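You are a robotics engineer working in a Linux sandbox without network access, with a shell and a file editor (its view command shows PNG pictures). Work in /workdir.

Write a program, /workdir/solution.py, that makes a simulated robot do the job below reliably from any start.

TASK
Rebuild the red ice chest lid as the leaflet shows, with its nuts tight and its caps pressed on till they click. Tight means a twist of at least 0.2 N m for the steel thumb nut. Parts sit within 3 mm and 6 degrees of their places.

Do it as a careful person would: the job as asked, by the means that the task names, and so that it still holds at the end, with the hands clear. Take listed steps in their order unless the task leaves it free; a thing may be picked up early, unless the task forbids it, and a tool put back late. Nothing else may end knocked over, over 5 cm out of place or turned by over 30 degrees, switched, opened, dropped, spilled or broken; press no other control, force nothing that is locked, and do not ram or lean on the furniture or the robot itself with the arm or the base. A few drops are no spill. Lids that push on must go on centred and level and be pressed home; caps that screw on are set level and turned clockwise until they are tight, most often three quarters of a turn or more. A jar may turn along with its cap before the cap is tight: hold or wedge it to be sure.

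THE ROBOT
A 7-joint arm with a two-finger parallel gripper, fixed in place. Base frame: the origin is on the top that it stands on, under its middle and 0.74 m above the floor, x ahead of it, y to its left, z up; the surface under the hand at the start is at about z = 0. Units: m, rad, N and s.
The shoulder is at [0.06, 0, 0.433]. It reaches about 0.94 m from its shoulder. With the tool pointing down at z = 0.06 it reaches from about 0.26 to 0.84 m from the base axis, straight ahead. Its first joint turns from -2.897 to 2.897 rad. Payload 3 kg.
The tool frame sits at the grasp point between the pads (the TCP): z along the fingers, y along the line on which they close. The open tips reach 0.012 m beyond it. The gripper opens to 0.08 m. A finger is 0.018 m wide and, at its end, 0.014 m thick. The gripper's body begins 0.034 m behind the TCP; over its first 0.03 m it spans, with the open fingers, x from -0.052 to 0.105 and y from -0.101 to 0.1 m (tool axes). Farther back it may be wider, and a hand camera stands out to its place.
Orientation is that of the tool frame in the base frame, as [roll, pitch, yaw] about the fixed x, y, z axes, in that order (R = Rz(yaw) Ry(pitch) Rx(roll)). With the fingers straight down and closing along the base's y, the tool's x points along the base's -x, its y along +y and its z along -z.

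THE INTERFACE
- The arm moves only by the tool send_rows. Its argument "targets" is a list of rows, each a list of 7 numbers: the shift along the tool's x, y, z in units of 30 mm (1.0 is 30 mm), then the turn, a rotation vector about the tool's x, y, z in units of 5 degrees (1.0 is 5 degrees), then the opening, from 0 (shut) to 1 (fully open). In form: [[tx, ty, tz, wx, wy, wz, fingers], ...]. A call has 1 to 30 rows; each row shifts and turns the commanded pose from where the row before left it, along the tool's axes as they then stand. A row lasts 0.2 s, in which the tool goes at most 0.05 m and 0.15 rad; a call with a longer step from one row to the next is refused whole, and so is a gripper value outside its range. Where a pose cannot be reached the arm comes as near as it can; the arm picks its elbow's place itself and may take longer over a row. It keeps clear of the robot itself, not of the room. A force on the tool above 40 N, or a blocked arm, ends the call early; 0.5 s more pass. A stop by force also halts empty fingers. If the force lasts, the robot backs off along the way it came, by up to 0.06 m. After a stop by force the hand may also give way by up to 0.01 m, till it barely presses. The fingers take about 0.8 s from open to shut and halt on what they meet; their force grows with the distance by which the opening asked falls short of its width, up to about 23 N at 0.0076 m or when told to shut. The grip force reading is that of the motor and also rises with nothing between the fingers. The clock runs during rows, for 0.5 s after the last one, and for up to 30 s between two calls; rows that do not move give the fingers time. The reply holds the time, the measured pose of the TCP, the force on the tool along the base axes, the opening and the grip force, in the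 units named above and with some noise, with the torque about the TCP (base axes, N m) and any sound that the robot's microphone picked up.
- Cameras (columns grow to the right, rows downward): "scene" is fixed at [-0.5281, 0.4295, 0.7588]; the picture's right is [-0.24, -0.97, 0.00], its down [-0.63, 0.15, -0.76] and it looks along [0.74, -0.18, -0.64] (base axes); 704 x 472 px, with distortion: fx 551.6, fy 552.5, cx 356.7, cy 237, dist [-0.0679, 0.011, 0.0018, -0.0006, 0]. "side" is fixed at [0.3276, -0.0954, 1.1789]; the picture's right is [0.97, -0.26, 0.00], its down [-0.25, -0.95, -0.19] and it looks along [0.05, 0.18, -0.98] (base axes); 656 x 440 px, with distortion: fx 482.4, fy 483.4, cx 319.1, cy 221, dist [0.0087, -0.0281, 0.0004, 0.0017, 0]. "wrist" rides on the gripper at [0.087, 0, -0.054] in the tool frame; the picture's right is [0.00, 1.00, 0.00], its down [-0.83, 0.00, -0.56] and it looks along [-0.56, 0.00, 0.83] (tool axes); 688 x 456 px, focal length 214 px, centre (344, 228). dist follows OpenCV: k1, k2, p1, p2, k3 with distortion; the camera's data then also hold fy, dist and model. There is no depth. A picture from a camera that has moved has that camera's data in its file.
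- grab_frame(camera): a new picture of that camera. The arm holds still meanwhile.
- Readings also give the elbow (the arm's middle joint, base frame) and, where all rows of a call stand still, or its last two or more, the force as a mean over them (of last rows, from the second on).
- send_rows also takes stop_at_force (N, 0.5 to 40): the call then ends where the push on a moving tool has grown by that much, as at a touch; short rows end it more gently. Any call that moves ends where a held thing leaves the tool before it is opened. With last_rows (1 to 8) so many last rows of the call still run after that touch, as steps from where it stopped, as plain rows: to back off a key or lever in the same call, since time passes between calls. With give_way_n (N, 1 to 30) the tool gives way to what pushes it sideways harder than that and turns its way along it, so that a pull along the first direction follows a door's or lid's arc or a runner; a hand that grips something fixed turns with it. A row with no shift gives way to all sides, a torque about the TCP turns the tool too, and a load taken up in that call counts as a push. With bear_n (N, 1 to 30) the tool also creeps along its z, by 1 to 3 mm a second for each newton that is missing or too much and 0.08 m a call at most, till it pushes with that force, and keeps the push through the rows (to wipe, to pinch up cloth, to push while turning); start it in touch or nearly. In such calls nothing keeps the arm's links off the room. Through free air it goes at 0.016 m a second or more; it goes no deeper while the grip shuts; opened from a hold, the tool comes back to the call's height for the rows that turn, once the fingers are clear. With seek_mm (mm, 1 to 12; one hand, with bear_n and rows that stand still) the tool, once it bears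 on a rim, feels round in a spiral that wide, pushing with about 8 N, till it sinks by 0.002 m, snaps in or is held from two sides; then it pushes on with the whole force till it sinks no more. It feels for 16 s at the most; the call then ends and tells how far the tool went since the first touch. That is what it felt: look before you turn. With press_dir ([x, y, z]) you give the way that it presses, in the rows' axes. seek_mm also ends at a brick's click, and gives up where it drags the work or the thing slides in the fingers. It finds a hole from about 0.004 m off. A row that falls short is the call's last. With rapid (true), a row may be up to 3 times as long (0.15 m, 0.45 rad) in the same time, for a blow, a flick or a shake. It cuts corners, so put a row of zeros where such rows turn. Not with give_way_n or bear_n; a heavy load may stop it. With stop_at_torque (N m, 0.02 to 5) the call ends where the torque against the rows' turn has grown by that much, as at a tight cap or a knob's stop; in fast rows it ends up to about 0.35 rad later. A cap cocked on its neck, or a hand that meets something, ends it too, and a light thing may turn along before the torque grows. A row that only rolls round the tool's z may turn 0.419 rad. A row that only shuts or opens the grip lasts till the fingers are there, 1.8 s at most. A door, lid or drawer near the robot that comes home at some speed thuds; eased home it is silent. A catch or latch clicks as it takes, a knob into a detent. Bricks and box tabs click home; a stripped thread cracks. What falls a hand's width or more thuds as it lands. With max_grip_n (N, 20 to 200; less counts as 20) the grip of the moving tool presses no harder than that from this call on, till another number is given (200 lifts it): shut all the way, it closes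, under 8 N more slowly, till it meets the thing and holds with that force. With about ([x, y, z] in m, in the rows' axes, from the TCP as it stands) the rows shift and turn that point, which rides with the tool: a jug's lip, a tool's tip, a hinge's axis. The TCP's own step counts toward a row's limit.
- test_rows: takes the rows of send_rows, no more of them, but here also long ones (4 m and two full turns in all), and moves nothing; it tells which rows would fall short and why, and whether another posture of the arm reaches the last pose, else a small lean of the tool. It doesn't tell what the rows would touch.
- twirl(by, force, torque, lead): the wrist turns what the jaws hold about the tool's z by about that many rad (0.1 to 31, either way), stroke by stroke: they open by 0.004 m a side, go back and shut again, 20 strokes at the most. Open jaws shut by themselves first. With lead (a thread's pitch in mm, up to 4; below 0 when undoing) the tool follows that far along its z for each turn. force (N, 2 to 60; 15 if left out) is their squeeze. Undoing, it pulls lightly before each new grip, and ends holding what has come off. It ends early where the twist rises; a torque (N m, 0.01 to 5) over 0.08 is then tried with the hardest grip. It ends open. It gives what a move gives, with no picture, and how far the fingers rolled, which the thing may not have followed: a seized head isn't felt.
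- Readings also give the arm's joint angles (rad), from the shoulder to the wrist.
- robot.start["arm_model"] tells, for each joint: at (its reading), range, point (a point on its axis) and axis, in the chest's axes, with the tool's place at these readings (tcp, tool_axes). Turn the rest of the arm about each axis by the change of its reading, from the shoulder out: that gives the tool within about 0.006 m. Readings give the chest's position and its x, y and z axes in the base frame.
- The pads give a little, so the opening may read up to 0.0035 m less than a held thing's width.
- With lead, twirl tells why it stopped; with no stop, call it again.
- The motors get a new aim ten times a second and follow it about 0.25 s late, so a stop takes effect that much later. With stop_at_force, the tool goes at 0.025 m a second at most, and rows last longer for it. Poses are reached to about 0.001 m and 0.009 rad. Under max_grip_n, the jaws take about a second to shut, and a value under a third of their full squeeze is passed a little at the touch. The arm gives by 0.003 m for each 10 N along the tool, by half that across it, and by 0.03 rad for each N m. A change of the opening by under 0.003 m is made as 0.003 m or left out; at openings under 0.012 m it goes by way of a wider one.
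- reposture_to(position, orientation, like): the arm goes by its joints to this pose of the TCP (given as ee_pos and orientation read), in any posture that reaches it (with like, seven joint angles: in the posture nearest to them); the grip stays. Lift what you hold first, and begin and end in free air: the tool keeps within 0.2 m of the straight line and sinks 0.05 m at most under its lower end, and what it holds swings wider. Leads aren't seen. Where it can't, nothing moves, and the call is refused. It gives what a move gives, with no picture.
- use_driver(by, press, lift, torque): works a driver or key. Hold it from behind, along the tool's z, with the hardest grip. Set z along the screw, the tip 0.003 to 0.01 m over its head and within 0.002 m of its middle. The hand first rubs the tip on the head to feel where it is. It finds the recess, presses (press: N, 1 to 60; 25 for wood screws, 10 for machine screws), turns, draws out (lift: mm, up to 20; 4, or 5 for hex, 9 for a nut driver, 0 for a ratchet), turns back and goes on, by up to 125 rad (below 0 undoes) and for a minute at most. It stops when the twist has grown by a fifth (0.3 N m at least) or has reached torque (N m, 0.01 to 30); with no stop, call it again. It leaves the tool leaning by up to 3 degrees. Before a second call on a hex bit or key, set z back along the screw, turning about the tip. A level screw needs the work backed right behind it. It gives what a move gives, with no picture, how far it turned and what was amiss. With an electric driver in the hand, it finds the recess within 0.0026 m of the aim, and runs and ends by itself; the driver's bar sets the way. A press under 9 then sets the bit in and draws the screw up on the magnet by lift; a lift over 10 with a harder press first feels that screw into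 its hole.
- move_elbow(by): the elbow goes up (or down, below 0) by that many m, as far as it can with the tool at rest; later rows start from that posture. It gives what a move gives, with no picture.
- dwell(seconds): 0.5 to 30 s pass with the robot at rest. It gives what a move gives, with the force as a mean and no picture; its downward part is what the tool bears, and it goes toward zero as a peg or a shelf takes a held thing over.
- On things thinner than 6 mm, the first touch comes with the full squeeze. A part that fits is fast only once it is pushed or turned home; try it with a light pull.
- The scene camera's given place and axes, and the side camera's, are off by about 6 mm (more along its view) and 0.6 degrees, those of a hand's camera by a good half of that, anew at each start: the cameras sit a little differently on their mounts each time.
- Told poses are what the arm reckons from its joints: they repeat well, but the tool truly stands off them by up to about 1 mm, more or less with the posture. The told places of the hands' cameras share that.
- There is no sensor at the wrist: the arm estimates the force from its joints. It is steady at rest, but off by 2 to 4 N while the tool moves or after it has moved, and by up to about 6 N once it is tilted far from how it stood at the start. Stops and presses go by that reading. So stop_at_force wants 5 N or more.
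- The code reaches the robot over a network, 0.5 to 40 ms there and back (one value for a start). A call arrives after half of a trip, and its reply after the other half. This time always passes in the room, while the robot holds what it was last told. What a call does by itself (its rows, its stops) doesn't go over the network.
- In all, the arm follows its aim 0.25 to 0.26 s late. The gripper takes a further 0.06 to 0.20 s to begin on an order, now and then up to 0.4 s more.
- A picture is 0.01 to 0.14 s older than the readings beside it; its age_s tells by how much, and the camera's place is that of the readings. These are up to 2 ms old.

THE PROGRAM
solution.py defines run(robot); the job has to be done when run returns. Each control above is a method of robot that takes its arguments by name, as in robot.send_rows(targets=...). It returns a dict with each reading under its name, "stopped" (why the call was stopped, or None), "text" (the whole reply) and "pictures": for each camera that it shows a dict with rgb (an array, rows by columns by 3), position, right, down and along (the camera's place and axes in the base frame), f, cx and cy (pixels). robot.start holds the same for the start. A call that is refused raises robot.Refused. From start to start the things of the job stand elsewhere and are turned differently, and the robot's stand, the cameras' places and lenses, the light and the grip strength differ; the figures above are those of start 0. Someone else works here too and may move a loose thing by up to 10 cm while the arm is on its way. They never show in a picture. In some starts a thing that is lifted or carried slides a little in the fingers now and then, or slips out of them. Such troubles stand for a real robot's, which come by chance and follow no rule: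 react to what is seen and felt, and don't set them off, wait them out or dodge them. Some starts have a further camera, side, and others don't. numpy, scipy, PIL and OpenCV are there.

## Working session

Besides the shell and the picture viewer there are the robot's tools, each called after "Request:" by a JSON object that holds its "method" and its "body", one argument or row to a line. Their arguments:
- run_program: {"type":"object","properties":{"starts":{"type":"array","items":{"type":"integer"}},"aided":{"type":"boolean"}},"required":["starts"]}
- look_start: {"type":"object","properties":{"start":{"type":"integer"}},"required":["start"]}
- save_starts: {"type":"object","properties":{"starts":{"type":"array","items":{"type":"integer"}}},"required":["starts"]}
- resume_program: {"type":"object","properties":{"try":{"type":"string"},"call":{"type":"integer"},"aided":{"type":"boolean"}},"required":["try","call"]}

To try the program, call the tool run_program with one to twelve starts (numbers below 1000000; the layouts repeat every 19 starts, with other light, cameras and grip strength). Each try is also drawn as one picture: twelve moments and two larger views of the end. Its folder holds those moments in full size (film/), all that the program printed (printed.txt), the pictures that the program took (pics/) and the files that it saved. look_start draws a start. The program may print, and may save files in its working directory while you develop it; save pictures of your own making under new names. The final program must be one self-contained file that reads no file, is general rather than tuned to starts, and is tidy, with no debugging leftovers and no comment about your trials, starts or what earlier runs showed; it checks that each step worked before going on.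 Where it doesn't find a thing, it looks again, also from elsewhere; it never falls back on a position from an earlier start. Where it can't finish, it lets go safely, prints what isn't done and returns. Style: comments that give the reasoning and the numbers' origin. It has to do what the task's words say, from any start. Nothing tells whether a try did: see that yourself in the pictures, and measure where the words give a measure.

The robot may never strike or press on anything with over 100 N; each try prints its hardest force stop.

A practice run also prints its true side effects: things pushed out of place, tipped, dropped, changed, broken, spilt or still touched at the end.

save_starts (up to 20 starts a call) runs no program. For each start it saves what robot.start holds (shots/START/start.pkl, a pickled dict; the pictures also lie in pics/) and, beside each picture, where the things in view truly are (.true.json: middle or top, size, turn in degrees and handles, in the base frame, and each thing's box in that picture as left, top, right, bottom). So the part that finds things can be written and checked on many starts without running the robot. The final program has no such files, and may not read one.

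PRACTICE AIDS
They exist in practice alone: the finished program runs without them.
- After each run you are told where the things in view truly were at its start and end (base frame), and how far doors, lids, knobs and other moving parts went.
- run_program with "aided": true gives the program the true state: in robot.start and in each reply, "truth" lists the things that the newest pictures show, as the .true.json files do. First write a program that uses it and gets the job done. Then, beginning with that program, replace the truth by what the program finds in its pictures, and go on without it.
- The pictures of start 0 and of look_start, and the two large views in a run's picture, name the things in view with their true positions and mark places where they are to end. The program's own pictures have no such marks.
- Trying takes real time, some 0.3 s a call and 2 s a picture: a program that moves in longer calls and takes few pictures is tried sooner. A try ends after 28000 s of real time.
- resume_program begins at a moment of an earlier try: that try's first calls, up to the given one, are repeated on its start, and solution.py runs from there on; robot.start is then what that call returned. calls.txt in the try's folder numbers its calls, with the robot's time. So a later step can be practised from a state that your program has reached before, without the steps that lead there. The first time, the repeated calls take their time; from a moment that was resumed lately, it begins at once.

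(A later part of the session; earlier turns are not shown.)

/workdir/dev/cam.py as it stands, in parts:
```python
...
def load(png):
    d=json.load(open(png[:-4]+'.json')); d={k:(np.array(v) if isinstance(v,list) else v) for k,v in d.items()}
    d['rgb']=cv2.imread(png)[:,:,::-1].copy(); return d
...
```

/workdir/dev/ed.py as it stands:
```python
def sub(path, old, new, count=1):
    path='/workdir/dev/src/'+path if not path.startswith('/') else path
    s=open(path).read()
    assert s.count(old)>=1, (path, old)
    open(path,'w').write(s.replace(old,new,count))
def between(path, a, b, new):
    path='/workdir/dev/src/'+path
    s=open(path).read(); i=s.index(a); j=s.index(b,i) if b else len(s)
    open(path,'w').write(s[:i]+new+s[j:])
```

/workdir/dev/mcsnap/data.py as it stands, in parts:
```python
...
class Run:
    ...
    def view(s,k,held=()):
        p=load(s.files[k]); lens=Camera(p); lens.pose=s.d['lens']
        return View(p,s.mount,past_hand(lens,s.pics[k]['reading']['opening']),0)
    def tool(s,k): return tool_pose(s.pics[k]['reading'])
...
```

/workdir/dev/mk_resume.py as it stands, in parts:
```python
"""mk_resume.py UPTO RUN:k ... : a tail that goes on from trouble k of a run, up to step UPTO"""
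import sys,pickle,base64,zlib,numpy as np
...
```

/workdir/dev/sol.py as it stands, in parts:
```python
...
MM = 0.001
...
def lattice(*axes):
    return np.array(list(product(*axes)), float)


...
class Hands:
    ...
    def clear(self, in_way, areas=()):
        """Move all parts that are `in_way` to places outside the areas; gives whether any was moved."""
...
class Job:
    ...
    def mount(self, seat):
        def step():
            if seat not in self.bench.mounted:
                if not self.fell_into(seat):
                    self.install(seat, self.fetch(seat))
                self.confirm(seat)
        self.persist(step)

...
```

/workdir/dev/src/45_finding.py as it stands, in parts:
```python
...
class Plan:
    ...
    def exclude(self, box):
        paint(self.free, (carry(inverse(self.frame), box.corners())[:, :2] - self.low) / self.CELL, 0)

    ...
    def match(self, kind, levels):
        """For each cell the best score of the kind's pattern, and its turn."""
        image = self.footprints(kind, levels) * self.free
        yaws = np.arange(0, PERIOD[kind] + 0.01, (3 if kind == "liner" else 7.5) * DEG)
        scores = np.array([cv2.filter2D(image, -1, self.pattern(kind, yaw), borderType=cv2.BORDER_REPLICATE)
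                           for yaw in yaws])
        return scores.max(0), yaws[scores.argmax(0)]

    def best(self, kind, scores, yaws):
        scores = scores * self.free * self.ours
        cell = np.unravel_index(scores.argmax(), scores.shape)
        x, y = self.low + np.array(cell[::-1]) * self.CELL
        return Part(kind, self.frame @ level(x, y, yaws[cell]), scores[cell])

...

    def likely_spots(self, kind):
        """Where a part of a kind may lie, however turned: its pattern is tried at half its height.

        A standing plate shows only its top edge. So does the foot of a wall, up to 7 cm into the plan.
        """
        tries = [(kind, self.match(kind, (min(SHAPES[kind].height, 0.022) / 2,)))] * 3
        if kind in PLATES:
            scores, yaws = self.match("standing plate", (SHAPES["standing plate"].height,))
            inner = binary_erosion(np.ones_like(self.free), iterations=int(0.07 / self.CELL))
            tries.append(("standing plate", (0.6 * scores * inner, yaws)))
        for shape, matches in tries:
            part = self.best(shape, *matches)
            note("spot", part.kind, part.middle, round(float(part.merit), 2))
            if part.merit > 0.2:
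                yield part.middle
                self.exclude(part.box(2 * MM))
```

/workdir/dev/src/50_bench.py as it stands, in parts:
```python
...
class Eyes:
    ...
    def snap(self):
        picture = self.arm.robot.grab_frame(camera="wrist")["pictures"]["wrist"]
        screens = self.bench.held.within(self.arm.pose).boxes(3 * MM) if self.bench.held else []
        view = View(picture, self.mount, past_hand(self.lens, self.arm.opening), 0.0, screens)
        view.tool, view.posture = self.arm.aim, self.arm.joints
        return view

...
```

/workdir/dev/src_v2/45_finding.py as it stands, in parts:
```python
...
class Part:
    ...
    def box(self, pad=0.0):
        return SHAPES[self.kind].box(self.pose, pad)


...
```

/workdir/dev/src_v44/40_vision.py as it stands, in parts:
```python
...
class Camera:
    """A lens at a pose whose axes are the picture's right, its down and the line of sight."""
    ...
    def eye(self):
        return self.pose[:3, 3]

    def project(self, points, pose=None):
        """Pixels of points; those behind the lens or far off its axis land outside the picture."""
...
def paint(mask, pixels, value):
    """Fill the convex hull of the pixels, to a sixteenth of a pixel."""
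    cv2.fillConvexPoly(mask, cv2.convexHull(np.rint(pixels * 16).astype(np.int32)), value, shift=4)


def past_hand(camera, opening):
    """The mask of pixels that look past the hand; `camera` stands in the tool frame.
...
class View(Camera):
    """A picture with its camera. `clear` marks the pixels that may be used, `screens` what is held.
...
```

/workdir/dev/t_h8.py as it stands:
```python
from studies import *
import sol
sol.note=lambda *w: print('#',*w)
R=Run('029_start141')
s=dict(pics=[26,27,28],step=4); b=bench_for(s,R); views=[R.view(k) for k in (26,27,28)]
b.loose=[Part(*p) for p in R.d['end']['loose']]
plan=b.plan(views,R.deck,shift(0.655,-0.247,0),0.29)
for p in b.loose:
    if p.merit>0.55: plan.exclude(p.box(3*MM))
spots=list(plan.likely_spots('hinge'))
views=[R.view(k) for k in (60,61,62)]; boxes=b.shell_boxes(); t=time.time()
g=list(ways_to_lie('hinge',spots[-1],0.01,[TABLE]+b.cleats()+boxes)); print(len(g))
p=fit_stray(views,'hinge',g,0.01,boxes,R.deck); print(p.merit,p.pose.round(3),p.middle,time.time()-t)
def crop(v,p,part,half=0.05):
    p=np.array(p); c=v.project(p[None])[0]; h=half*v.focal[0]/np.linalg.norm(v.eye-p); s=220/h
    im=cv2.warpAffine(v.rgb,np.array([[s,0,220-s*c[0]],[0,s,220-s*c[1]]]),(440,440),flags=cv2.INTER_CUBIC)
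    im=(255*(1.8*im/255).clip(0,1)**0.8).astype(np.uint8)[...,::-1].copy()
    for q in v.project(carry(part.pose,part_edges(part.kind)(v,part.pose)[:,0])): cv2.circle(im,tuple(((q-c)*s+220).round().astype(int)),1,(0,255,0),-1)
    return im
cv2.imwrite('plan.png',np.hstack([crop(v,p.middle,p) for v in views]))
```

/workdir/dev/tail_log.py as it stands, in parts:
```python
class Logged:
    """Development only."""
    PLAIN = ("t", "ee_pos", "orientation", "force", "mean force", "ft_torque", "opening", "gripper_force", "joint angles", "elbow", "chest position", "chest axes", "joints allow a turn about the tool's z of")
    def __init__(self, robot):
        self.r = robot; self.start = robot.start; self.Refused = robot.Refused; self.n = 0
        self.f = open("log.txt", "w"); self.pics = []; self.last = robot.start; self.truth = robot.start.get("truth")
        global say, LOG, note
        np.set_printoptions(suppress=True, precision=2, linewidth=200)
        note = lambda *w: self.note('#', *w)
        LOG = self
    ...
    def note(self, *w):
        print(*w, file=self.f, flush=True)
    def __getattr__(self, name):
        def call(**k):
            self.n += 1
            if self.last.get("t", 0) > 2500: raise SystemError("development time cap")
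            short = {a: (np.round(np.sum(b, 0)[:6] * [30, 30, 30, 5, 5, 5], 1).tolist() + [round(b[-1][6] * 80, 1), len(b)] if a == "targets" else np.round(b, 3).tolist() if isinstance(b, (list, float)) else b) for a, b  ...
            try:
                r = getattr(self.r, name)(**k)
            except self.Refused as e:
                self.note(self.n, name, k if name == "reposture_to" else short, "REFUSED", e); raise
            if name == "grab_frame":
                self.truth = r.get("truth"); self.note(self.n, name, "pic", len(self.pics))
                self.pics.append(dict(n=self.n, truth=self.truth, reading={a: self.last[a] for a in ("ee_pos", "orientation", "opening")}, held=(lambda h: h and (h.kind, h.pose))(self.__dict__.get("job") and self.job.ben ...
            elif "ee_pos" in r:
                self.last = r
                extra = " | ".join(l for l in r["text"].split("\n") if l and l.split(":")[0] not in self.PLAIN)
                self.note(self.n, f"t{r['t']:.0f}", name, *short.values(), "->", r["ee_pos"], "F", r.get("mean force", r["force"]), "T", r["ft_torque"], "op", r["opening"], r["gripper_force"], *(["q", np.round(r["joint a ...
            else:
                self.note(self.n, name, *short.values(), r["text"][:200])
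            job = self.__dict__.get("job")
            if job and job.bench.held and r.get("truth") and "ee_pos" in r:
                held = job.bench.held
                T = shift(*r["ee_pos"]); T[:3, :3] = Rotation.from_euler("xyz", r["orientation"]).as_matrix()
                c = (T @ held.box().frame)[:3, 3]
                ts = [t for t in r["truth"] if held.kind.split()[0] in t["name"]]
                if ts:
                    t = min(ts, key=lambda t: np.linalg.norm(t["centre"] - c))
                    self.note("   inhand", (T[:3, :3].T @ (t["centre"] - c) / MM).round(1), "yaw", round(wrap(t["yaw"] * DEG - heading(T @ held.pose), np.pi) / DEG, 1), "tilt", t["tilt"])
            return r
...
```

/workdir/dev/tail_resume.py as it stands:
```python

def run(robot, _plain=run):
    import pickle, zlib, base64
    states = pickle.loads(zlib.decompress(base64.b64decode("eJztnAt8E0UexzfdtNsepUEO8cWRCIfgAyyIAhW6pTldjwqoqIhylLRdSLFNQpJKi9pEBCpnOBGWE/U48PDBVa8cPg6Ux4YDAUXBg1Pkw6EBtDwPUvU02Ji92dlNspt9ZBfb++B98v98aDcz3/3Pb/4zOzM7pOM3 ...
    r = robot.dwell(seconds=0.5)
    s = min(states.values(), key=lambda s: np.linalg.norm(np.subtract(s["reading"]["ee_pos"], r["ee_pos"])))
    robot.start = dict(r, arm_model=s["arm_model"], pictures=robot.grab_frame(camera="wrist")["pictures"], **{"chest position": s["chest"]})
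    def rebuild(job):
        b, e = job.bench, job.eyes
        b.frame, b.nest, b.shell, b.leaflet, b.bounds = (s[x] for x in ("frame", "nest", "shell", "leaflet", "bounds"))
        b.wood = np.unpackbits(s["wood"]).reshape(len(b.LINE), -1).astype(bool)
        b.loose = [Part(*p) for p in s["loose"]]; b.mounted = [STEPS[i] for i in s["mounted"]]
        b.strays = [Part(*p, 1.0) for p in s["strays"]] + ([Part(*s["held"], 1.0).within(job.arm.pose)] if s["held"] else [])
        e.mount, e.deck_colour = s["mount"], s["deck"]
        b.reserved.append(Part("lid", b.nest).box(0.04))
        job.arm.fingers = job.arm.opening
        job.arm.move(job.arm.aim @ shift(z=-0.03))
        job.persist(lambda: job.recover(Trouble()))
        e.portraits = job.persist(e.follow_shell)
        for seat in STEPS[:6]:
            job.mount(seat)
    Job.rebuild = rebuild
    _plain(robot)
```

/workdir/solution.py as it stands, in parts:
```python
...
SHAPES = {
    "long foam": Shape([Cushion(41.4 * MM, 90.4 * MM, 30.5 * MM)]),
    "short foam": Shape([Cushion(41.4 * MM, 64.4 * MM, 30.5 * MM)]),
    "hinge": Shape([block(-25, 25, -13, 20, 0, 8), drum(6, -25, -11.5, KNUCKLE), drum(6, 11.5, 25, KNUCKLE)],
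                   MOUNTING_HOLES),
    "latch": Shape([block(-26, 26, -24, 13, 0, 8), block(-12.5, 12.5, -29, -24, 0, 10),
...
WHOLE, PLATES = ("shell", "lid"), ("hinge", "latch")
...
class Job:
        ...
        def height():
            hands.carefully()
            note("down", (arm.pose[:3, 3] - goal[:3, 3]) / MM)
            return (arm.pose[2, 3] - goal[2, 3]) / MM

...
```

View /workdir/dev/plan.png

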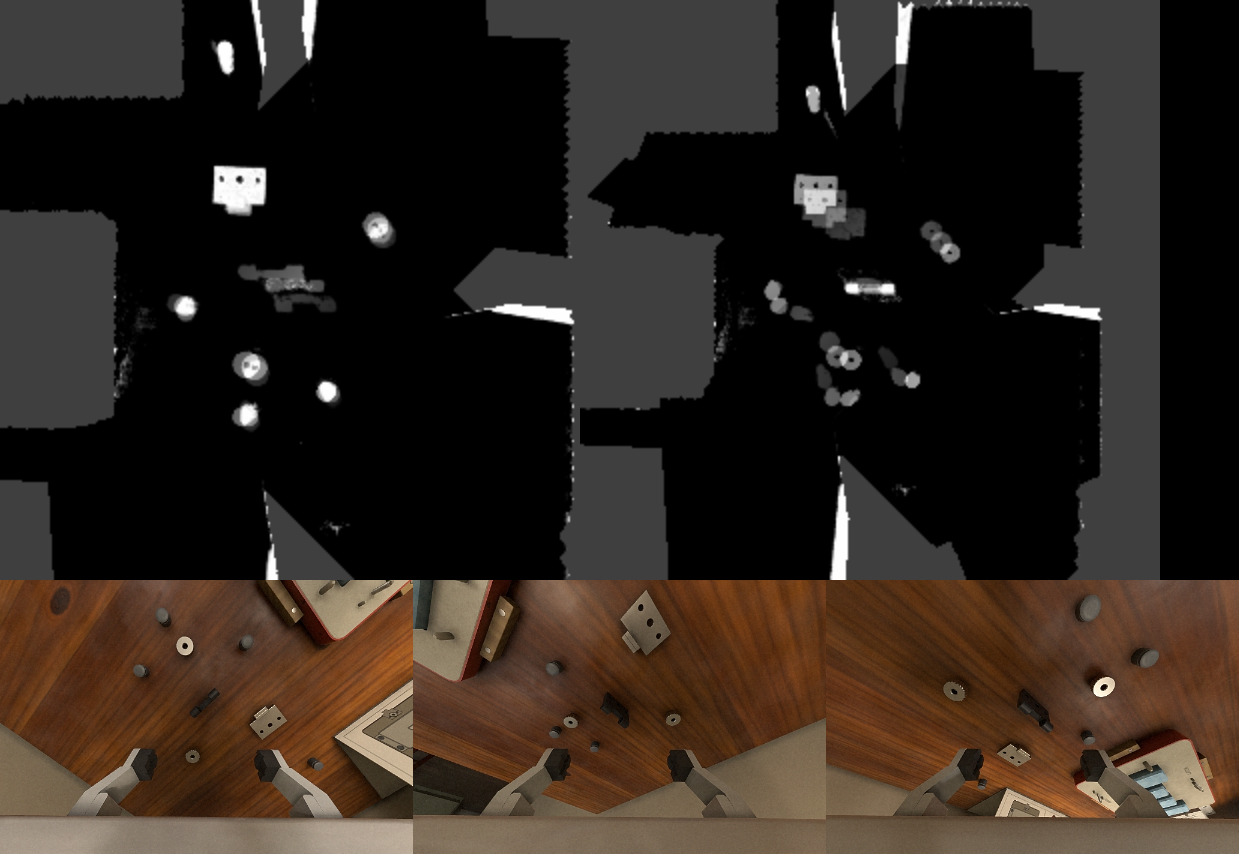

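```bash
cd /workdir/dev; grep -n -B2 -A22 "^def past_hand" src/40_vision.py; cat > t_h12.py <<'EOF'
from studies import *
ims=[]
for name,k in (('029_start141',26),('027_start133',12),('027_start135',12),('027_start140',12),('027_start146',12),('027_start150',12)):
    R=Run(name); v=R.view(k); im=(255*(1.5*v.rgb/255).clip(0,1)**0.8).astype(np.uint8)[...,::-1].copy()
    c,_=cv2.findContours(v.clear.astype(np.uint8),cv2.RETR_LIST,cv2.CHAIN_APPROX_NONE); cv2.drawContours(im,c,-1,(0,255,0),1)
    ims.append(im[220:]); print(R.pics[k]['reading']['opening'])
cv2.imwrite('plan.png',np.vstack([np.hstack(ims[i:i+2]) for i in (0,2,4)]))
EOF
python3 t_h12.py
```

```text
49-
50-
51:def past_hand(camera, opening):
52-    """The mask of pixels that look past the hand; `camera` stands in the tool frame.
53-
54-    The outlines are those of the fingers and of the body's lower edge, 2 mm larger all round.
55-    """
56-    mask = np.ones(camera.size[::-1], np.uint8)
57-    for side in (-1, 1):
58-        pad = lattice((-11, 11), (-2, 16), (14, -8))
59-        root = np.vstack([pad[pad[:, 2] < 0], lattice((-14, 14), (0, 30), (-36,))])
60-        for corners in (pad, root):
61-            paint(mask, camera.project((corners * MM + (0, opening / 2, 0)) * (1, side, 1)), 0)
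62-    mask[int(camera.project(np.array([22 * MM, 0, -32 * MM]))[1]):] = 0
63-    return mask
64-
65-
66-class View(Camera):
67-    """A picture with its camera. `clear` marks the pixels that may be used, `screens` what is held.
68-
69-    `doubt` is how far off it may show a place: 6 mm and 0.6 degrees at a metre, if uncalibrated.
70-    """
71-
72-    def __init__(self, picture, mount=np.eye(4), clear=None, doubt=0.017, screens=()):
73-        super().__init__(picture)
0.0799
0.08
0.08
0.08
0.08
0.08
```

View /workdir/dev/plan.png

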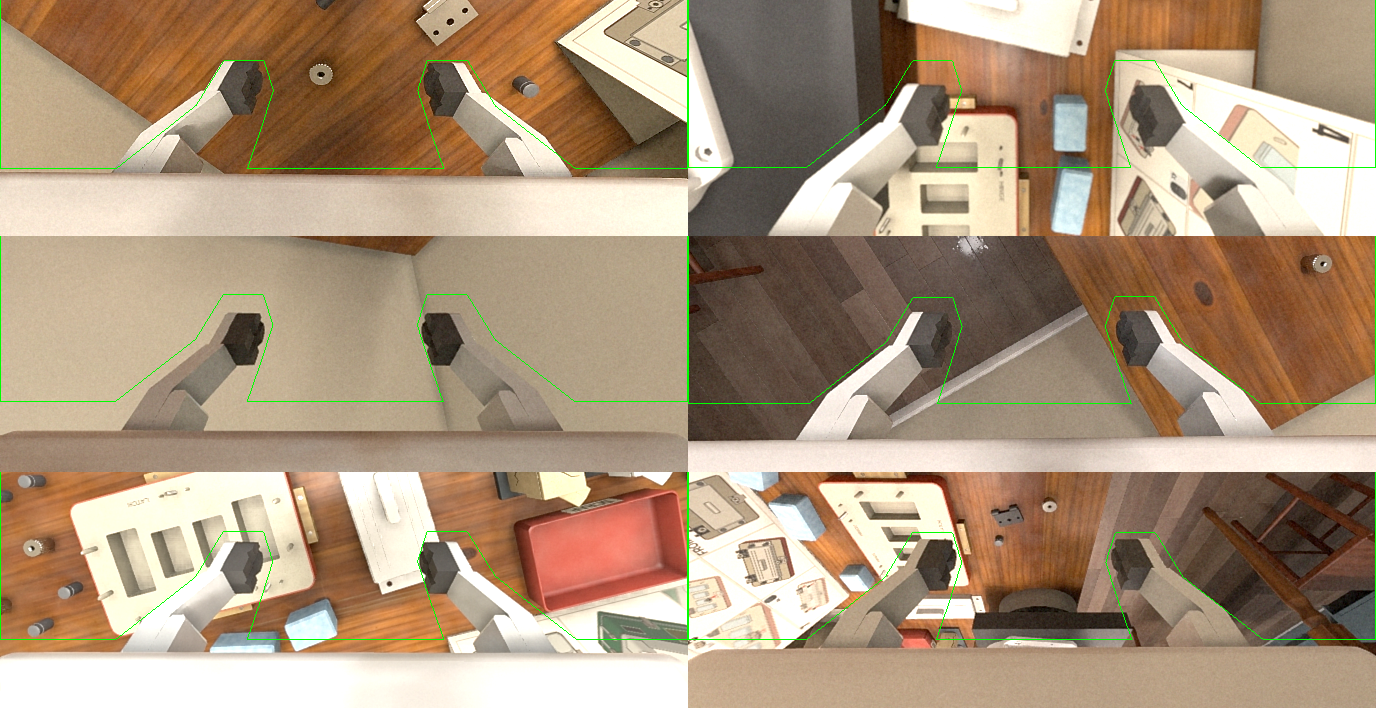

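```bash
cd /workdir/dev; sed -n 1,49p src/40_vision.py; sed -n 72,88p src/40_vision.py; cat > t_h12.py <<'EOF'
from studies import *
ims=[]
for name,k in (('029_start141',26),('027_start133',12),('027_start135',12),('027_start140',12),('027_start146',12),('027_start150',12),('027_start136',12),('027_start138',12),('027_start139',12),('027_start143',12),('027_start145',12),('027_start151',12)):
    R=Run(name); v=R.view(k); im=(255*(1.5*v.rgb/255).clip(0,1)**0.8).astype(np.uint8)[...,::-1].copy()
    lens=Camera(load(R.files[k])); lens.pose=R.d['lens']@R.mount
    c,_=cv2.findContours(past_hand(lens,0.08),cv2.RETR_LIST,cv2.CHAIN_APPROX_NONE); cv2.drawContours(im,c,-1,(0,255,0),1)
    ims.append(im[250:440,80:608]); print(R.mount[:3,3]/MM)
cv2.imwrite('plan.png',np.vstack([np.hstack(ims[i:i+3]) for i in (0,3,6,9)]))
EOF
python3 t_h12.py
```

```text
# ---------------------------------------------------------------------------
# Seeing: pictures, and the fit of a shape's edges to them.
# ---------------------------------------------------------------------------

class Camera:
    """A lens at a pose whose axes are the picture's right, its down and the line of sight."""

    def __init__(self, picture):
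        self.pose = shift(*picture["position"])
        axes = np.stack([picture["right"], picture["down"], picture["along"]], 1)
        self.pose[:3, :3] = Rotation.from_matrix(axes).as_matrix()
        self.focal = np.array([picture["f"], picture.get("fy", picture["f"])], float)
        self.centre = np.array([picture["cx"], picture["cy"]], float)
        self.dist = np.array(picture.get("dist", np.zeros(5)), float)
        self.size = np.array(picture["rgb"].shape[1::-1])

    @property
    def eye(self):
        return self.pose[:3, 3]

    def project(self, points, pose=None):
        """Pixels of points; those behind the lens or far off its axis land outside the picture."""
        pose = self.pose if pose is None else pose
        local = (points - pose[:3, 3]) @ pose[:3, :3]
        flat = local[..., :2] / np.maximum(local[..., 2:], 1e-4)
        if self.dist.any():
            (k1, k2, p1, p2, k3), x, y = self.dist, flat[..., 0], flat[..., 1]
            r2 = np.minimum(x * x + y * y, 4.0)
            radial = 1 + r2 * (k1 + r2 * (k2 + r2 * k3))
            flat = np.stack([x * radial + 2 * p1 * x * y + p2 * (r2 + 2 * x * x),
                             y * radial + 2 * p2 * x * y + p1 * (r2 + 2 * y * y)], -1)
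        return np.clip(flat * self.focal + self.centre, -3000, 3000)

    def meets(self, pixels, z):
        """Where the pixels' rays meet the level z; far away if they point upward."""
        flat = cv2.undistortPoints(((pixels - self.centre) / self.focal).reshape(-1, 1, 2), np.eye(3), self.dist)
        rays = np.c_[flat[:, 0], np.ones(len(flat))].reshape(*pixels.shape[:-1], 3) @ self.pose[:3, :3].T
        return self.eye + rays * (z - self.eye[2]) / np.minimum(rays[..., 2:], -1e-3)


def sample(image, pixels, outside=0):
    """An image's values at pixels given as rows x columns x 2."""
    return cv2.remap(image, pixels.astype(np.float32), None, cv2.INTER_LINEAR, borderValue=[outside] * 3)


def paint(mask, pixels, value):
    """Fill the convex hull of the pixels, to a sixteenth of a pixel."""
    cv2.fillConvexPoly(mask, cv2.convexHull(np.rint(pixels * 16).astype(np.int32)), value, shift=4)

    def __init__(self, picture, mount=np.eye(4), clear=None, doubt=0.017, screens=()):
        super().__init__(picture)
        self.told, self.doubt, self.screens = self.pose, doubt, screens
        self.pose = self.told @ mount
        self.tool = self.posture = None   # of the arm, where it took the picture on purpose
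        self.rgb = picture["rgb"].astype(np.float32)
        self.clear = np.ones(self.rgb.shape[:2], np.uint8) if clear is None else clear

    def shows(self, points, boxes=(), border=3):
        """Whether each point is in the picture, neither behind the hand nor behind a box."""
        clear = cv2.erode(self.clear, np.ones((2 * border + 1,) * 2, np.uint8), borderValue=0)
        shown = sample(clear, self.project(points)[None])[0] > 0
        for box in (*boxes, *self.screens):
            shown &= ~box.hides(self.eye, points)
        return shown

    def table_mask(self, screens):
[ 0.36  5.42 -0.03]
[-3.02 -2.15 10.45]
[ 0.56 -3.85 -2.69]
[-1.02 -1.33  1.92]
[ 1.92  0.53 -3.99]
[-1.32 -0.18 -4.19]
[ 0.74 -1.38 -4.29]
[ 2.53  3.15 -0.96]
[ 0.81 -1.52 -1.11]
[ 1.58 -0.43 -2.15]
[-1.08 -3.86  0.23]
[ 0.15 -0.12  1.77]
```

View /workdir/dev/plan.png

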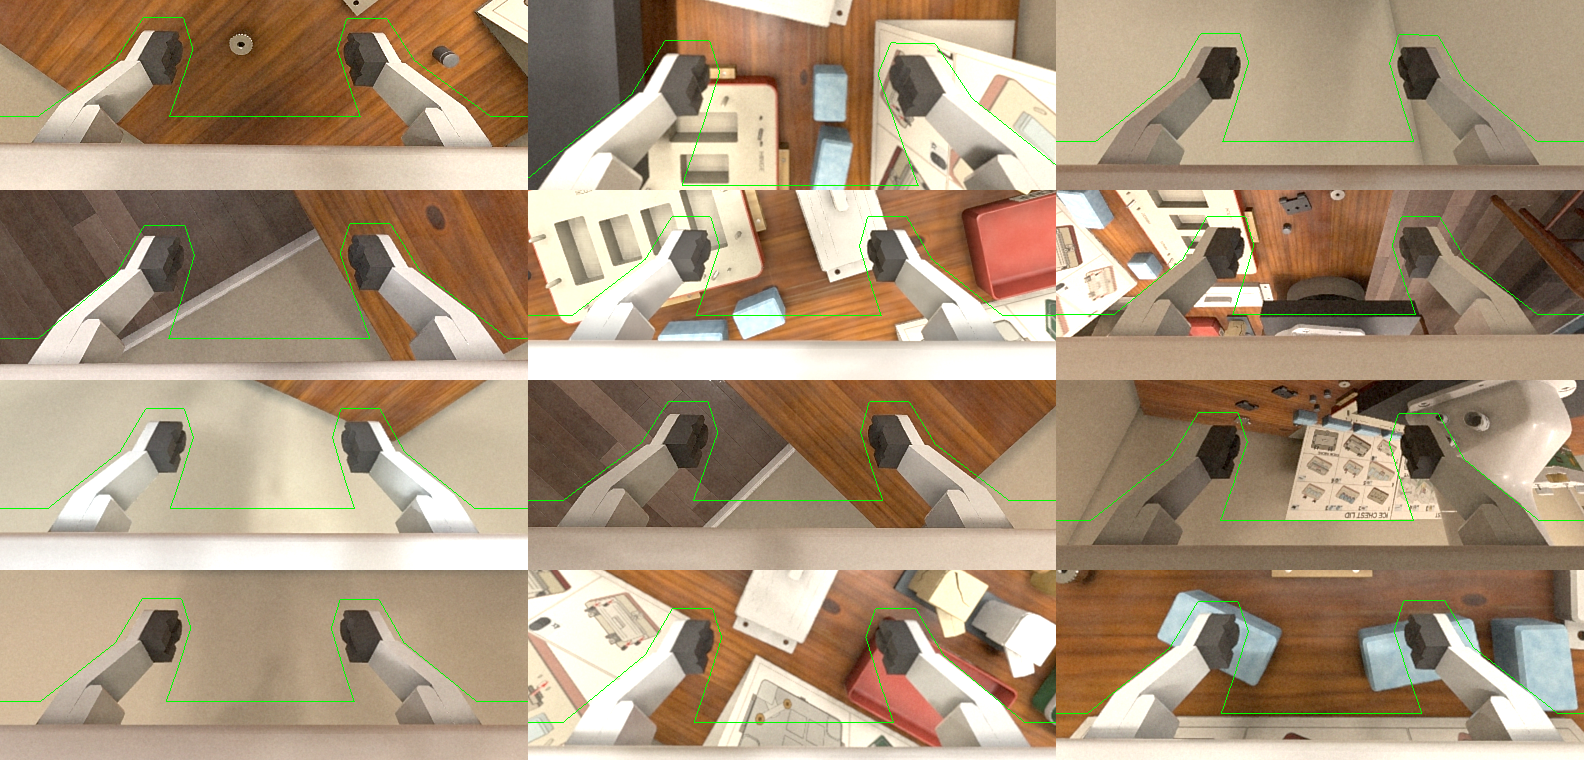

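```bash
cd /workdir/dev; python3 - <<'EOF'
from ed import *
between('40_vision.py','def past_hand(camera, opening):','class View(Camera):','''def past_hand(camera, opening, mount=np.eye(4)):
    """The mask of pixels that look past the hand; `camera` stands in the tool frame, off by `mount`.

    The outlines are those of the fingers and of the body's lower edge, 2 mm larger all round.
    """
    mask, pose = np.ones(camera.size[::-1], np.uint8), camera.pose @ mount
    for side in (-1, 1):
        pad = lattice((-11, 11), (-2, 17.5), (14, -8))
        root = np.vstack([pad[pad[:, 2] < 0], lattice((-14, 14), (0, 33), (-36,))])
        for corners in (pad, root):
            paint(mask, camera.project((corners * MM + (0, opening / 2, 0)) * (1, side, 1), pose), 0)
    mask[int(camera.project(np.array([22 * MM, 0, -32 * MM]), pose)[1]):] = 0
    return mask


''')
sub('50_bench.py','''past_hand(self.lens, self.arm.opening), 0.0, screens)''','''past_hand(self.lens, self.arm.opening, self.mount), 0.0, screens)''')
EOF
sed -i "s/past_hand(lens,s.pics\[k\]\['reading'\]\['opening'\]),0)/past_hand(lens,s.pics[k]['reading']['opening'],s.mount),0)/" data.py
sed -n 48,70p src/40_vision.py; cd /workdir; bash dev/build.sh dev/tail_log.py dev/tail_run.py; cd dev; python3 t_h8.py
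```

```text
    cv2.fillConvexPoly(mask, cv2.convexHull(np.rint(pixels * 16).astype(np.int32)), value, shift=4)


def past_hand(camera, opening, mount=np.eye(4)):
    """The mask of pixels that look past the hand; `camera` stands in the tool frame, off by `mount`.

    The outlines are those of the fingers and of the body's lower edge, 2 mm larger all round.
    """
    mask, pose = np.ones(camera.size[::-1], np.uint8), camera.pose @ mount
    for side in (-1, 1):
        pad = lattice((-11, 11), (-2, 17.5), (14, -8))
        root = np.vstack([pad[pad[:, 2] < 0], lattice((-14, 14), (0, 33), (-36,))])
        for corners in (pad, root):
            paint(mask, camera.project((corners * MM + (0, opening / 2, 0)) * (1, side, 1), pose), 0)
    mask[int(camera.project(np.array([22 * MM, 0, -32 * MM]), pose)[1]):] = 0
    return mask


class View(Camera):
    """A picture with its camera. `clear` marks the pixels that may be used, `screens` what is held.

    `doubt` is how far off it may show a place: 6 mm and 0.6 degrees at a metre, if uncalibrated.
    """
# spot hinge [ 0.66 -0.25  0.01] 0.18
# spot hinge [ 0.66 -0.25  0.01] 0.18
# spot hinge [ 0.66 -0.25  0.01] 0.18
# spot standing plate [ 0.65 -0.25  0.02] 0.36
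165
0.7054723 [[ 0.69  0.   -0.72  0.66]
 [-0.72  0.   -0.69 -0.24]
 [ 0.    1.    0.    0.01]
 [ 0.    0.    0.    1.  ]] [ 0.66 -0.25  0.02] 42.21578502655029
```

View /workdir/dev/plan.png

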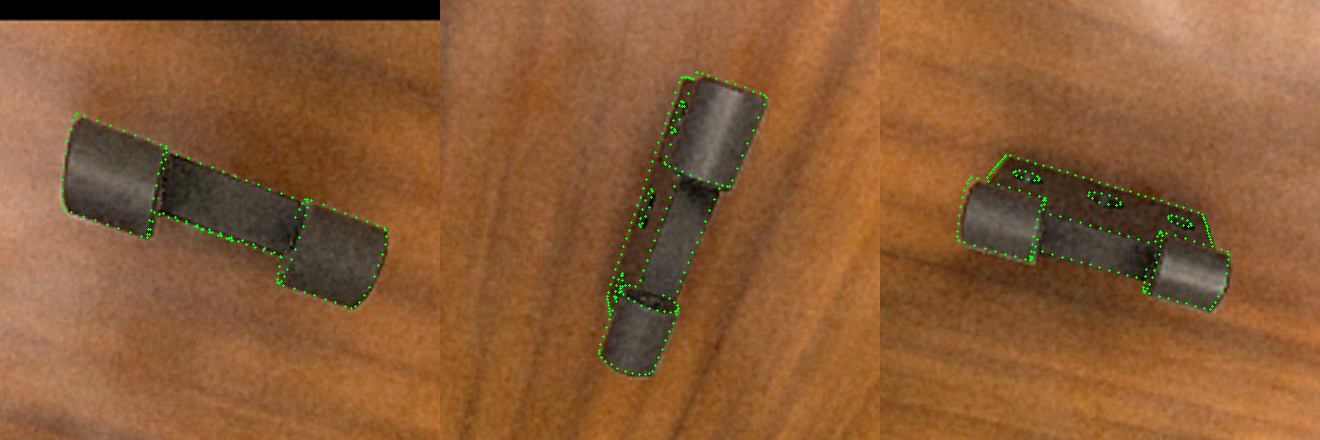

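```bash
cd /workdir/dev; python3 - <<'EOF'
from ed import *
between('45_finding.py','    def likely_spots(self, kind):',None,'''    def likely_spots(self, kind):
        """Where a part of a kind may lie, however turned: its pattern is tried at half its height.

        A standing plate shows only its top edge. That narrow pattern fits more by chance, and counts less.
        """
        tries = [(kind, self.match(kind, (min(SHAPES[kind].height, 0.022) / 2,)))] * 3
        if kind in PLATES:
            scores, yaws = self.match("standing plate", (SHAPES["standing plate"].height,))
            tries.append(("standing plate", (0.6 * scores, yaws)))
        for shape, matches in tries:
            part = self.best(shape, *matches)
            note("spot", part.kind, part.middle, round(float(part.merit), 2))
            if part.merit > 0.2:
                yield part.middle
                self.exclude(part.box(2 * MM))
''')
s=open('tail_log.py').read()
s=s.replace('''class Logged:
''','''import time as _time
CAP_CPU = 900


class Logged:
''',1).replace('''if self.last.get("t", 0) > 2500: raise''','''if self.last.get("t", 0) > 2800 or _time.process_time() > CAP_CPU: raise''')
open('tail_log.py','w').write(s)
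s=open('mk_resume.py').read()
s=s.replace("""f'''

def run(""","""f'''
CAP_CPU = 330

def run(""")
open('mk_resume.py','w').write(s)
EOF
python3 mk_resume.py 6 027_start141:0; cd /workdir; bash dev/build.sh dev/tail_log.py dev/tail_run.py dev/tail_resume.py; grep -n CAP_CPU solution.py; grep -h "=====" runs/027_start*/log.txt | awk '{print $NF}' | sort -n | tail -3
```

```text
027_start141:0 call 170 the arm was stopped on its way: stopped in row 7: the held thing left  mounted 4
2935:CAP_CPU = 900
2955:            if self.last.get("t", 0) > 2800 or _time.process_time() > CAP_CPU: raise SystemError("development time cap")
3019:CAP_CPU = 330
223
391
444
```

Request:
{"method": "resume_program", "body": {
  "try": "027_start141",
  "call": 170
}}

```text
start 141: the program ran to its end; ended at 608 s after 156 calls; force stops 0; side effects: none; picture: runs/030_start141/film.png
truly, at the start (base frame, m): long foam block middle [0.594, -0.006, 0.015], turned 60.0 degrees; short foam block middle [0.415, 0.194, 0.015], turned -28.0 degrees; short foam block middle [0.62, -0.106, 0.015], turned 133.0 degrees; long foam block middle [0.532, 0.092, 0.015], turned 28.0 degrees; lid liner middle [0.235, 0.197, 0.016], turned 49.0 degrees; hinge leaf middle [0.761, -0.117, 0.006], turned -124.0 degrees; hinge leaf middle [0.301, -0.206, 0.006], turned 69.0 degrees; latch catch middle [0.688, -0.142, 0.008], turned -47.0 degrees; steel thumb nut middle [0.817, -0.06, 0.009], turned -1.0 degrees; steel thumb nut middle [0.577, -0.275, 0.009], turned -18.0 degrees; steel thumb nut middle [0.753, -0.268, 0.009], turned -151.0 degrees; press cap middle [0.57, -0.187, 0.009], turned 149.0 degrees; press cap middle [0.61, -0.345, 0.009], turned -75.0 degrees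; press cap middle [0.771, -0.042, 0.009], turned 51.0 degrees; press cap middle [0.539, -0.305, 0.009], turned 179.0 degrees; lid shell middle [0.403, -0.035, 0.022], turned -45.0 degrees
truly, at the end (base frame, m): long foam block middle [0.342, 0.028, 0.023], turned 135.0 degrees; short foam block middle [0.382, -0.014, 0.023], turned -46.0 degrees; short foam block middle [0.425, -0.055, 0.023], turned 135.0 degrees; long foam block middle [0.466, -0.098, 0.023], turned 134.0 degrees; lid liner middle [0.235, 0.197, 0.016], turned 49.0 degrees; hinge leaf middle [0.525, -0.035, 0.032], turned -45.0 degrees; hinge leaf middle [0.405, 0.087, 0.032], turned -45.0 degrees; latch catch middle [0.688, -0.142, 0.008], turned -47.0 degrees; steel thumb nut middle [0.817, -0.06, 0.009], turned -1.0 degrees; steel thumb nut middle [0.577, -0.275, 0.009], turned -18.0 degrees; steel thumb nut middle [0.753, -0.268, 0.009], turned -151.0 degrees; press cap middle [0.57, -0.187, 0.009], turned 149.0 degrees; press cap middle [0.61, -0.345, 0.009], turned -75.0 degrees; press cap middle [0.771, -0.042, 0.009], turned 51.0 degrees; press cap middle [0.539, -0.305, 0.009], turned 179.0 degrees; lid shell middle [0.404, -0.035, 0.022], turned -45.0 degrees
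The lid is rebuilt.
```

```bash
cd /workdir; grep -n "#" runs/030_start141/log.txt | cut -c1-200 | head -60; sed -n 1,200p dev/src/20_robot.py
```

```text
4:# change [0.18 0.   0.03] 0.0
11:# spot hinge [0.45 0.19 0.01] 0.82
20:# studied hinge [444.96 192.54   7.4 ] 0.77 tilt 5.938718601578975
25:# follow 0.93 258 [ 0.05 -0.11] -0.042385141527572806
26:# ===== long foam cpu 48
27:# ===== short foam cpu 48
28:# ===== short foam cpu 48
29:# ===== long foam cpu 48
30:# ===== hinge cpu 48
31:# pick hinge at [-138.45  194.92    0.5 ] cost 4.5 price 2.3 lean 30 rough awry
36:# inspect [('hinge', np.float64(0.83), np.int64(160))] [-0.05  0.07  0.  ]
59:# studied hinge [ 304.64 -226.44    3.43] 0.84 tilt 174.72250536282482
60:# pick hinge at [  58.01 -204.79    8.58] cost 14.8 price 1.7 lean 27 rough awry
64:# inspect [('hinge', np.float64(0.75), np.int64(167))] [-0.84  1.69  0.  ]
86:# studied hinge [ 294.7  -219.63   20.87] 0.6 tilt 89.80272625195339
87:# pick hinge at [  61.68 -207.14   11.82] cost 6.4 price 0.4 lean 15 rough awry
91:# inspect [('hinge', np.float64(0.81), np.int64(167))] [ 2.37 -1.57  0.  ]
112:# studied hinge [ 303.58 -224.39    5.15] 0.82 tilt 0.7028082782237193
113:# pick hinge at [  56.41 -204.07    0.  ] cost 0.3 price 0.0 lean 0  
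117:# inspect [('hinge', np.float64(0.89), np.int64(178))] [-0.06 -0.82  0.  ]
121:# last look 0.88 161 [ 0.31 -0.33  0.  ]
126:# shell 0.98 62 [-1.34 -0.44 -0.16 -1.68]
129:# down [-0.23  0.4  -0.1 ]
130:# down [-0.23  0.4  -0.1 ]
131:# down [-0.23  0.4  -0.1 ]
132:# down [-0.23  0.4  -0.1 ]
139:# pressed [ 0.72  0.24 -0.1 ]
148:# follow 0.97 248 [ 0.13 -0.38] -0.0560085316609873
149:# verify hinge 0.83 280 [-0.83  1.55] -0.11588607810227414
150:# ===== hinge cpu 181
151:# pick hinge at [302. 195.   0.] cost 1.1 price 0.0 lean 0  
156:# inspect [('hinge', np.float64(0.9), np.int64(180)), ('hinge', np.float64(0.45), np.int64(94)), ('latch', np.float64(0.43), np.int64(80)), ('latch', np.float64(0.54), np.int64(102))] [0.4 1.1 0. 
157:# pick hinge at [301.5  196.06   0.  ] cost 1.1 price 0.7 lean 0  
161:# inspect [('hinge', np.float64(0.87), np.int64(177))] [-0.08  0.43  0.  ]
165:# last look 0.72 124 [ 0.55 -0.75  0.  ]
171:# shell 1.0 34 [0.54 1.63 0.03 0.19]
174:# down [ 0.31 -0.25  0.  ]
175:# down [ 0.31 -0.25  0.  ]
176:# down [ 0.31 -0.25  0.  ]
177:# down [ 0.31 -0.25  0.  ]
184:# pressed [ 0.79 -0.1   0.2 ]
193:# follow 0.99 235 [-0.08  0.93] 0.07523544947895017
194:# verify hinge 0.77 331 [0.96 1.68] 0.18299280639169901
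# ---------------------------------------------------------------------------
# The robot: its shape, its kinematics and its moves.
# ---------------------------------------------------------------------------

DOWN = turn(x=np.pi)   # fingers straight down, the hand camera on the frame's +x side
TIP = 12 * MM          # the fingertips reach this far beyond the TCP
FINGER = 9 * MM        # half a finger's width
WIDE = 80 * MM         # the full opening
AXIS = np.array([0.06, 0.0])  # where the first joint's axis stands

# The robot's own stand, measured in the fixed cameras' pictures: the plate that overhangs the
# table, the foot under it, the arm's base with its column, and the pole on the plate's corner.
PLATE = Box((-0.2, -0.13, 0.073), (0.15, 0.21, 0.1), pad=3 * MM)
STAND = [PLATE,
         Box((0, 0, -0.1), (0, 0, -0.03), pad=0.115),
         Box((-0.04, -0.02, 0.14), (0.05, 0.02, 0.17), pad=0.07),
         Box((0.06, 0, 0.17), (0.06, 0, 0.44), pad=0.075),
         Box((-0.17, 0.165, 0.1), (-0.17, 0.165, 1.5), pad=0.04)]
TABLE = Box((-2, -2, -1), (2, 2, 0))


def spheres(xs, ys, zs, radius):
    return np.array([(*centre, radius) for centre in product(xs, ys, zs)])


# The hand without its fingers as spheres (x, y, z, radius) in the tool frame: the task's figures,
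# refined from side views of the hand, with 2 to 3 mm to spare.
HAND = np.vstack([
    spheres((-0.013, 0.013), np.linspace(-0.094, 0.094, 13), (-0.042,), 0.011),
    spheres((0,), np.linspace(-0.082, 0.082, 9), (-0.06, -0.088), 0.028),
    spheres((-0.044,), (-0.009, 0.009), (-0.048, -0.068), 0.012),     # box on the hand's back
    spheres((0.092,), (0,), (-0.061,), 0.021),                        # camera
    spheres((0.04, 0.06), (0,), (-0.08,), 0.016),                     # its bracket
    spheres((-0.015, 0.015), (-0.068,), (-0.127,), 0.026),            # guiding grip
    spheres((0,), (0,), (-0.13, -0.17, -0.21, -0.25), 0.049)])        # wrist
NOTHING = np.empty((0, 4))
OUT_OF_REACH = "out of reach"


def hand_spheres(opening):
    """The hand with its fingers, which step 13 mm outward between pad and root."""
    y = opening / 2 + np.array([3, 11]) * MM
    sides = np.r_[y, -y]
    return np.vstack([HAND,
                      spheres((-6 * MM, 6 * MM), sides, (9 * MM, 2 * MM, -5 * MM), 3 * MM),
                      spheres((0,), np.array([-1, 1]) * (opening / 2 + 0.014), (-0.014,), 0.009),
                      spheres((0,), np.array([-1, 1]) * (opening / 2 + 0.019), (-0.027,), 0.011)])


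class Kinematics:
    """The arm as robot.start["arm_model"] gives it. All methods take stacks of postures."""

    def __init__(self, start):
        model, chest = start["arm_model"], np.array(start["chest position"])
        self.home = np.array(model["at"])
        self.low, self.high = np.array(model["range"]).T
        self.points = np.array(model["point"]) + chest
        self.axes = unit(np.array(model["axis"]))
        self.tool = shift(*(np.array(model["tcp"]) + chest))
        self.tool[:3, :3] = Rotation.from_matrix(np.array(model["tool_axes"]).T).as_matrix()
        self.cross = [np.cross(np.eye(3), axis) for axis in self.axes]

    def forward(self, q):
        """Tool poses, and a point on each joint's axis with that axis."""
        pose = np.tile(np.eye(4), (len(q), 1, 1))
        points, axes = np.empty((2, len(q), 7, 3))
        for j, k in enumerate(self.cross):
            axes[:, j] = pose[:, :3, :3] @ self.axes[j]
            points[:, j] = pose[:, :3, :3] @ self.points[j] + pose[:, :3, 3]
            angle = (q[:, j] - self.home[j])[:, None, None]
            pose[:, :3, :3] = pose[:, :3, :3] @ (np.eye(3) + np.sin(angle) * k + (1 - np.cos(angle)) * (k @ k))
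            pose[:, :3, 3] = points[:, j] - pose[:, :3, :3] @ self.points[j]
        return pose @ self.tool, points, axes

    def solve(self, goals, q, rounds=40, margin=0.04):
        """Damped least squares from postures q, kept `margin` rad off the joints' ends."""
        low, high = self.low + margin, self.high - margin
        q = np.clip(q, low, high)
        for _ in range(rounds):
            pose, points, axes = self.forward(q)
            twist = Rotation.from_matrix(goals[:, :3, :3] @ pose[:, :3, :3].swapaxes(1, 2)).as_rotvec()
            error = np.hstack([goals[:, :3, 3] - pose[:, :3, 3], 0.3 * twist])
            jacobian = np.concatenate([np.cross(axes, pose[:, None, :3, 3] - points), 0.3 * axes], -1)
            if np.abs(error).max() < 0.05 * MM:
                break
            for _ in range(2):  # the second pass leaves out the joints that push against their ends
                square = jacobian.swapaxes(1, 2) @ jacobian + 2e-4 * np.eye(6)
                step = (jacobian @ np.linalg.solve(square, error[..., None]))[..., 0]
                stuck = ((q <= low) & (step < 0)) | ((q >= high) & (step > 0))
                jacobian = jacobian * ~stuck[..., None]
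            step /= np.maximum(1, np.abs(step).max(1, keepdims=True) / 0.4)
            q = np.clip(q + step, low, high)
        return q, np.abs(error).max(1) < 0.5 * MM

    def seeds(self, goal):
        """Starting postures for a pose: the elbow up, then swung to either side."""
        # What lies right behind the robot is reached by its right side, as the pole stands on its left.
        azimuth = wrap(np.arctan2(goal[1, 3] - AXIS[1], goal[0, 3] - AXIS[0]) + 15 * DEG) - 15 * DEG
        roll = wrap(azimuth - np.arctan2(goal[1, 1], goal[0, 1]) + np.pi / 2 + 0.8) - 0.8
        rows = []
        for swing, wrist in ((0, 0), (0.5, -0.9), (-0.5, 0.9), (0.9, -1.6), (-0.9, 1.6), (0, 1.4), (0, -1.4)):
            rows.append([azimuth - swing, 0.6, swing, 2.4, wrist, 0.5, wrap(roll - 0.7 * wrist + 0.8) - 0.8])
        return np.array(rows)

    def links(self, q):
        """Tool poses, and the arm from elbow to wrist as spheres (centres, radii)."""
        pose, points, axes = self.forward(q)
        elbow, wrist, flange = points[:, 3], points[:, 5], points[:, 6]
        along, bulge = axes[:, 4], axes[:, 5]
        centres = [wrist, (wrist + flange) / 2, wrist + 0.075 * bulge, wrist + 0.07 * bulge - 0.09 * along,
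                   wrist + 0.035 * bulge - 0.18 * along, wrist - 0.27 * along, elbow]
        return pose, np.stack(centres, 1), np.array([0.06, 0.05, 0.058, 0.05, 0.055, 0.065, 0.1])


@dataclass(eq=False)
class Way:
    """Tool poses that rows will join, from free air to the work, and the posture at the first."""
    cost: float
    poses: np.ndarray
    posture: np.ndarray
    choice: int = 0   # which of several ends it leads to


class Arm:
    """Plans and makes moves. `obstacles()` gives the boxes that the arm is to keep off."""

    def __init__(self, robot, obstacles):
        self.robot, self.obstacles = robot, obstacles
        self.kinematics = Kinematics(robot.start)
        self.reading = robot.start
        self.aim = self.pose      # the commanded pose, from which the next row starts
        self.fingers = WIDE       # the commanded opening
        self.load = NOTHING       # spheres round what is held, in the tool frame
        self.vain = []            # poses that the arm failed to get to
        self.snaps = 0            # how many the microphone has picked up

    @property
    def pose(self):
        pose = shift(*self.reading["ee_pos"])
        pose[:3, :3] = Rotation.from_euler("xyz", self.reading["orientation"]).as_matrix()
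        return pose

    @property
    def joints(self):
        return np.array(self.reading["joint angles"])

    @property
    def opening(self):
        return self.reading["opening"]

    def told(self, words):
        return words in self.reading["text"]

    @property
    def dropped(self):
        return self.told("left the tool")

    def call(self, control, **arguments):
        try:
            self.reading = getattr(self.robot, control)(**arguments)
        except self.robot.Refused as refusal:
            raise Trouble(f"{control} was refused: {refusal}") from None
        self.snaps += self.told("snap")
        return self.reading["stopped"]

    # -- planning --

    def hand_gap(self, poses, opening, boxes, load=NOTHING, table=True):
        shape = np.vstack([hand_spheres(opening), load])
        return clearance(boxes + STAND + [TABLE] * table, carry(poses, shape[:, :3]), shape[:, 3])

    def gap(self, q, opening, boxes, load=NOTHING):
        """The least gap between the whole arm, in each posture, and everything else."""
        poses, centres, radii = self.kinematics.links(q)
        return np.minimum(self.hand_gap(poses, opening, boxes, load), clearance(boxes + STAND + [TABLE], centres, radii))

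    def postures(self, ways, opening, boxes, load=NOTHING):
        """For each way (poses that rows will join), the best posture at its first pose and its cost.

        The cost is infinite where the arm cannot follow the way clear of the boxes.
        """
        ways = np.array(ways)
        best, cost = np.zeros((len(ways), 7)), np.full(len(ways), np.inf)
        free = np.flatnonzero((self.hand_gap(ways, opening, boxes, load) > 0).all(1))
        if len(free):
            seeds = np.array([self.kinematics.seeds(ways[i, -1]) for i in free])
            owner, q = np.repeat(free, seeds.shape[1]), seeds.reshape(-1, 7)
            # Solve the last pose first, as it is the tightest, and walk back from there.
            room = np.full(len(q), np.inf)
            for k in reversed(range(ways.shape[1])):
                if len(q):
                    last = k == ways.shape[1] - 1
                    new, good = self.kinematics.solve(ways[owner, k], q, 40 if last else 12)
                    good &= last | (np.abs(new - q).max(1) < 1.2)
                    good[good] = self.gap(new[good], opening, boxes, load) > 0
                    room = np.minimum(room, np.minimum(new - self.kinematics.low, self.kinematics.high - new).min(1))
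                    owner, q, room = owner[good], new[good], room[good]
            # An upright elbow and a straight wrist, well off the joints' ends, track rows best.
            # The robot refuses many postures with the elbow far out or the wrist turned over.
            swing, wrist = np.abs(q[:, 2]), np.abs(q[:, 4])
```

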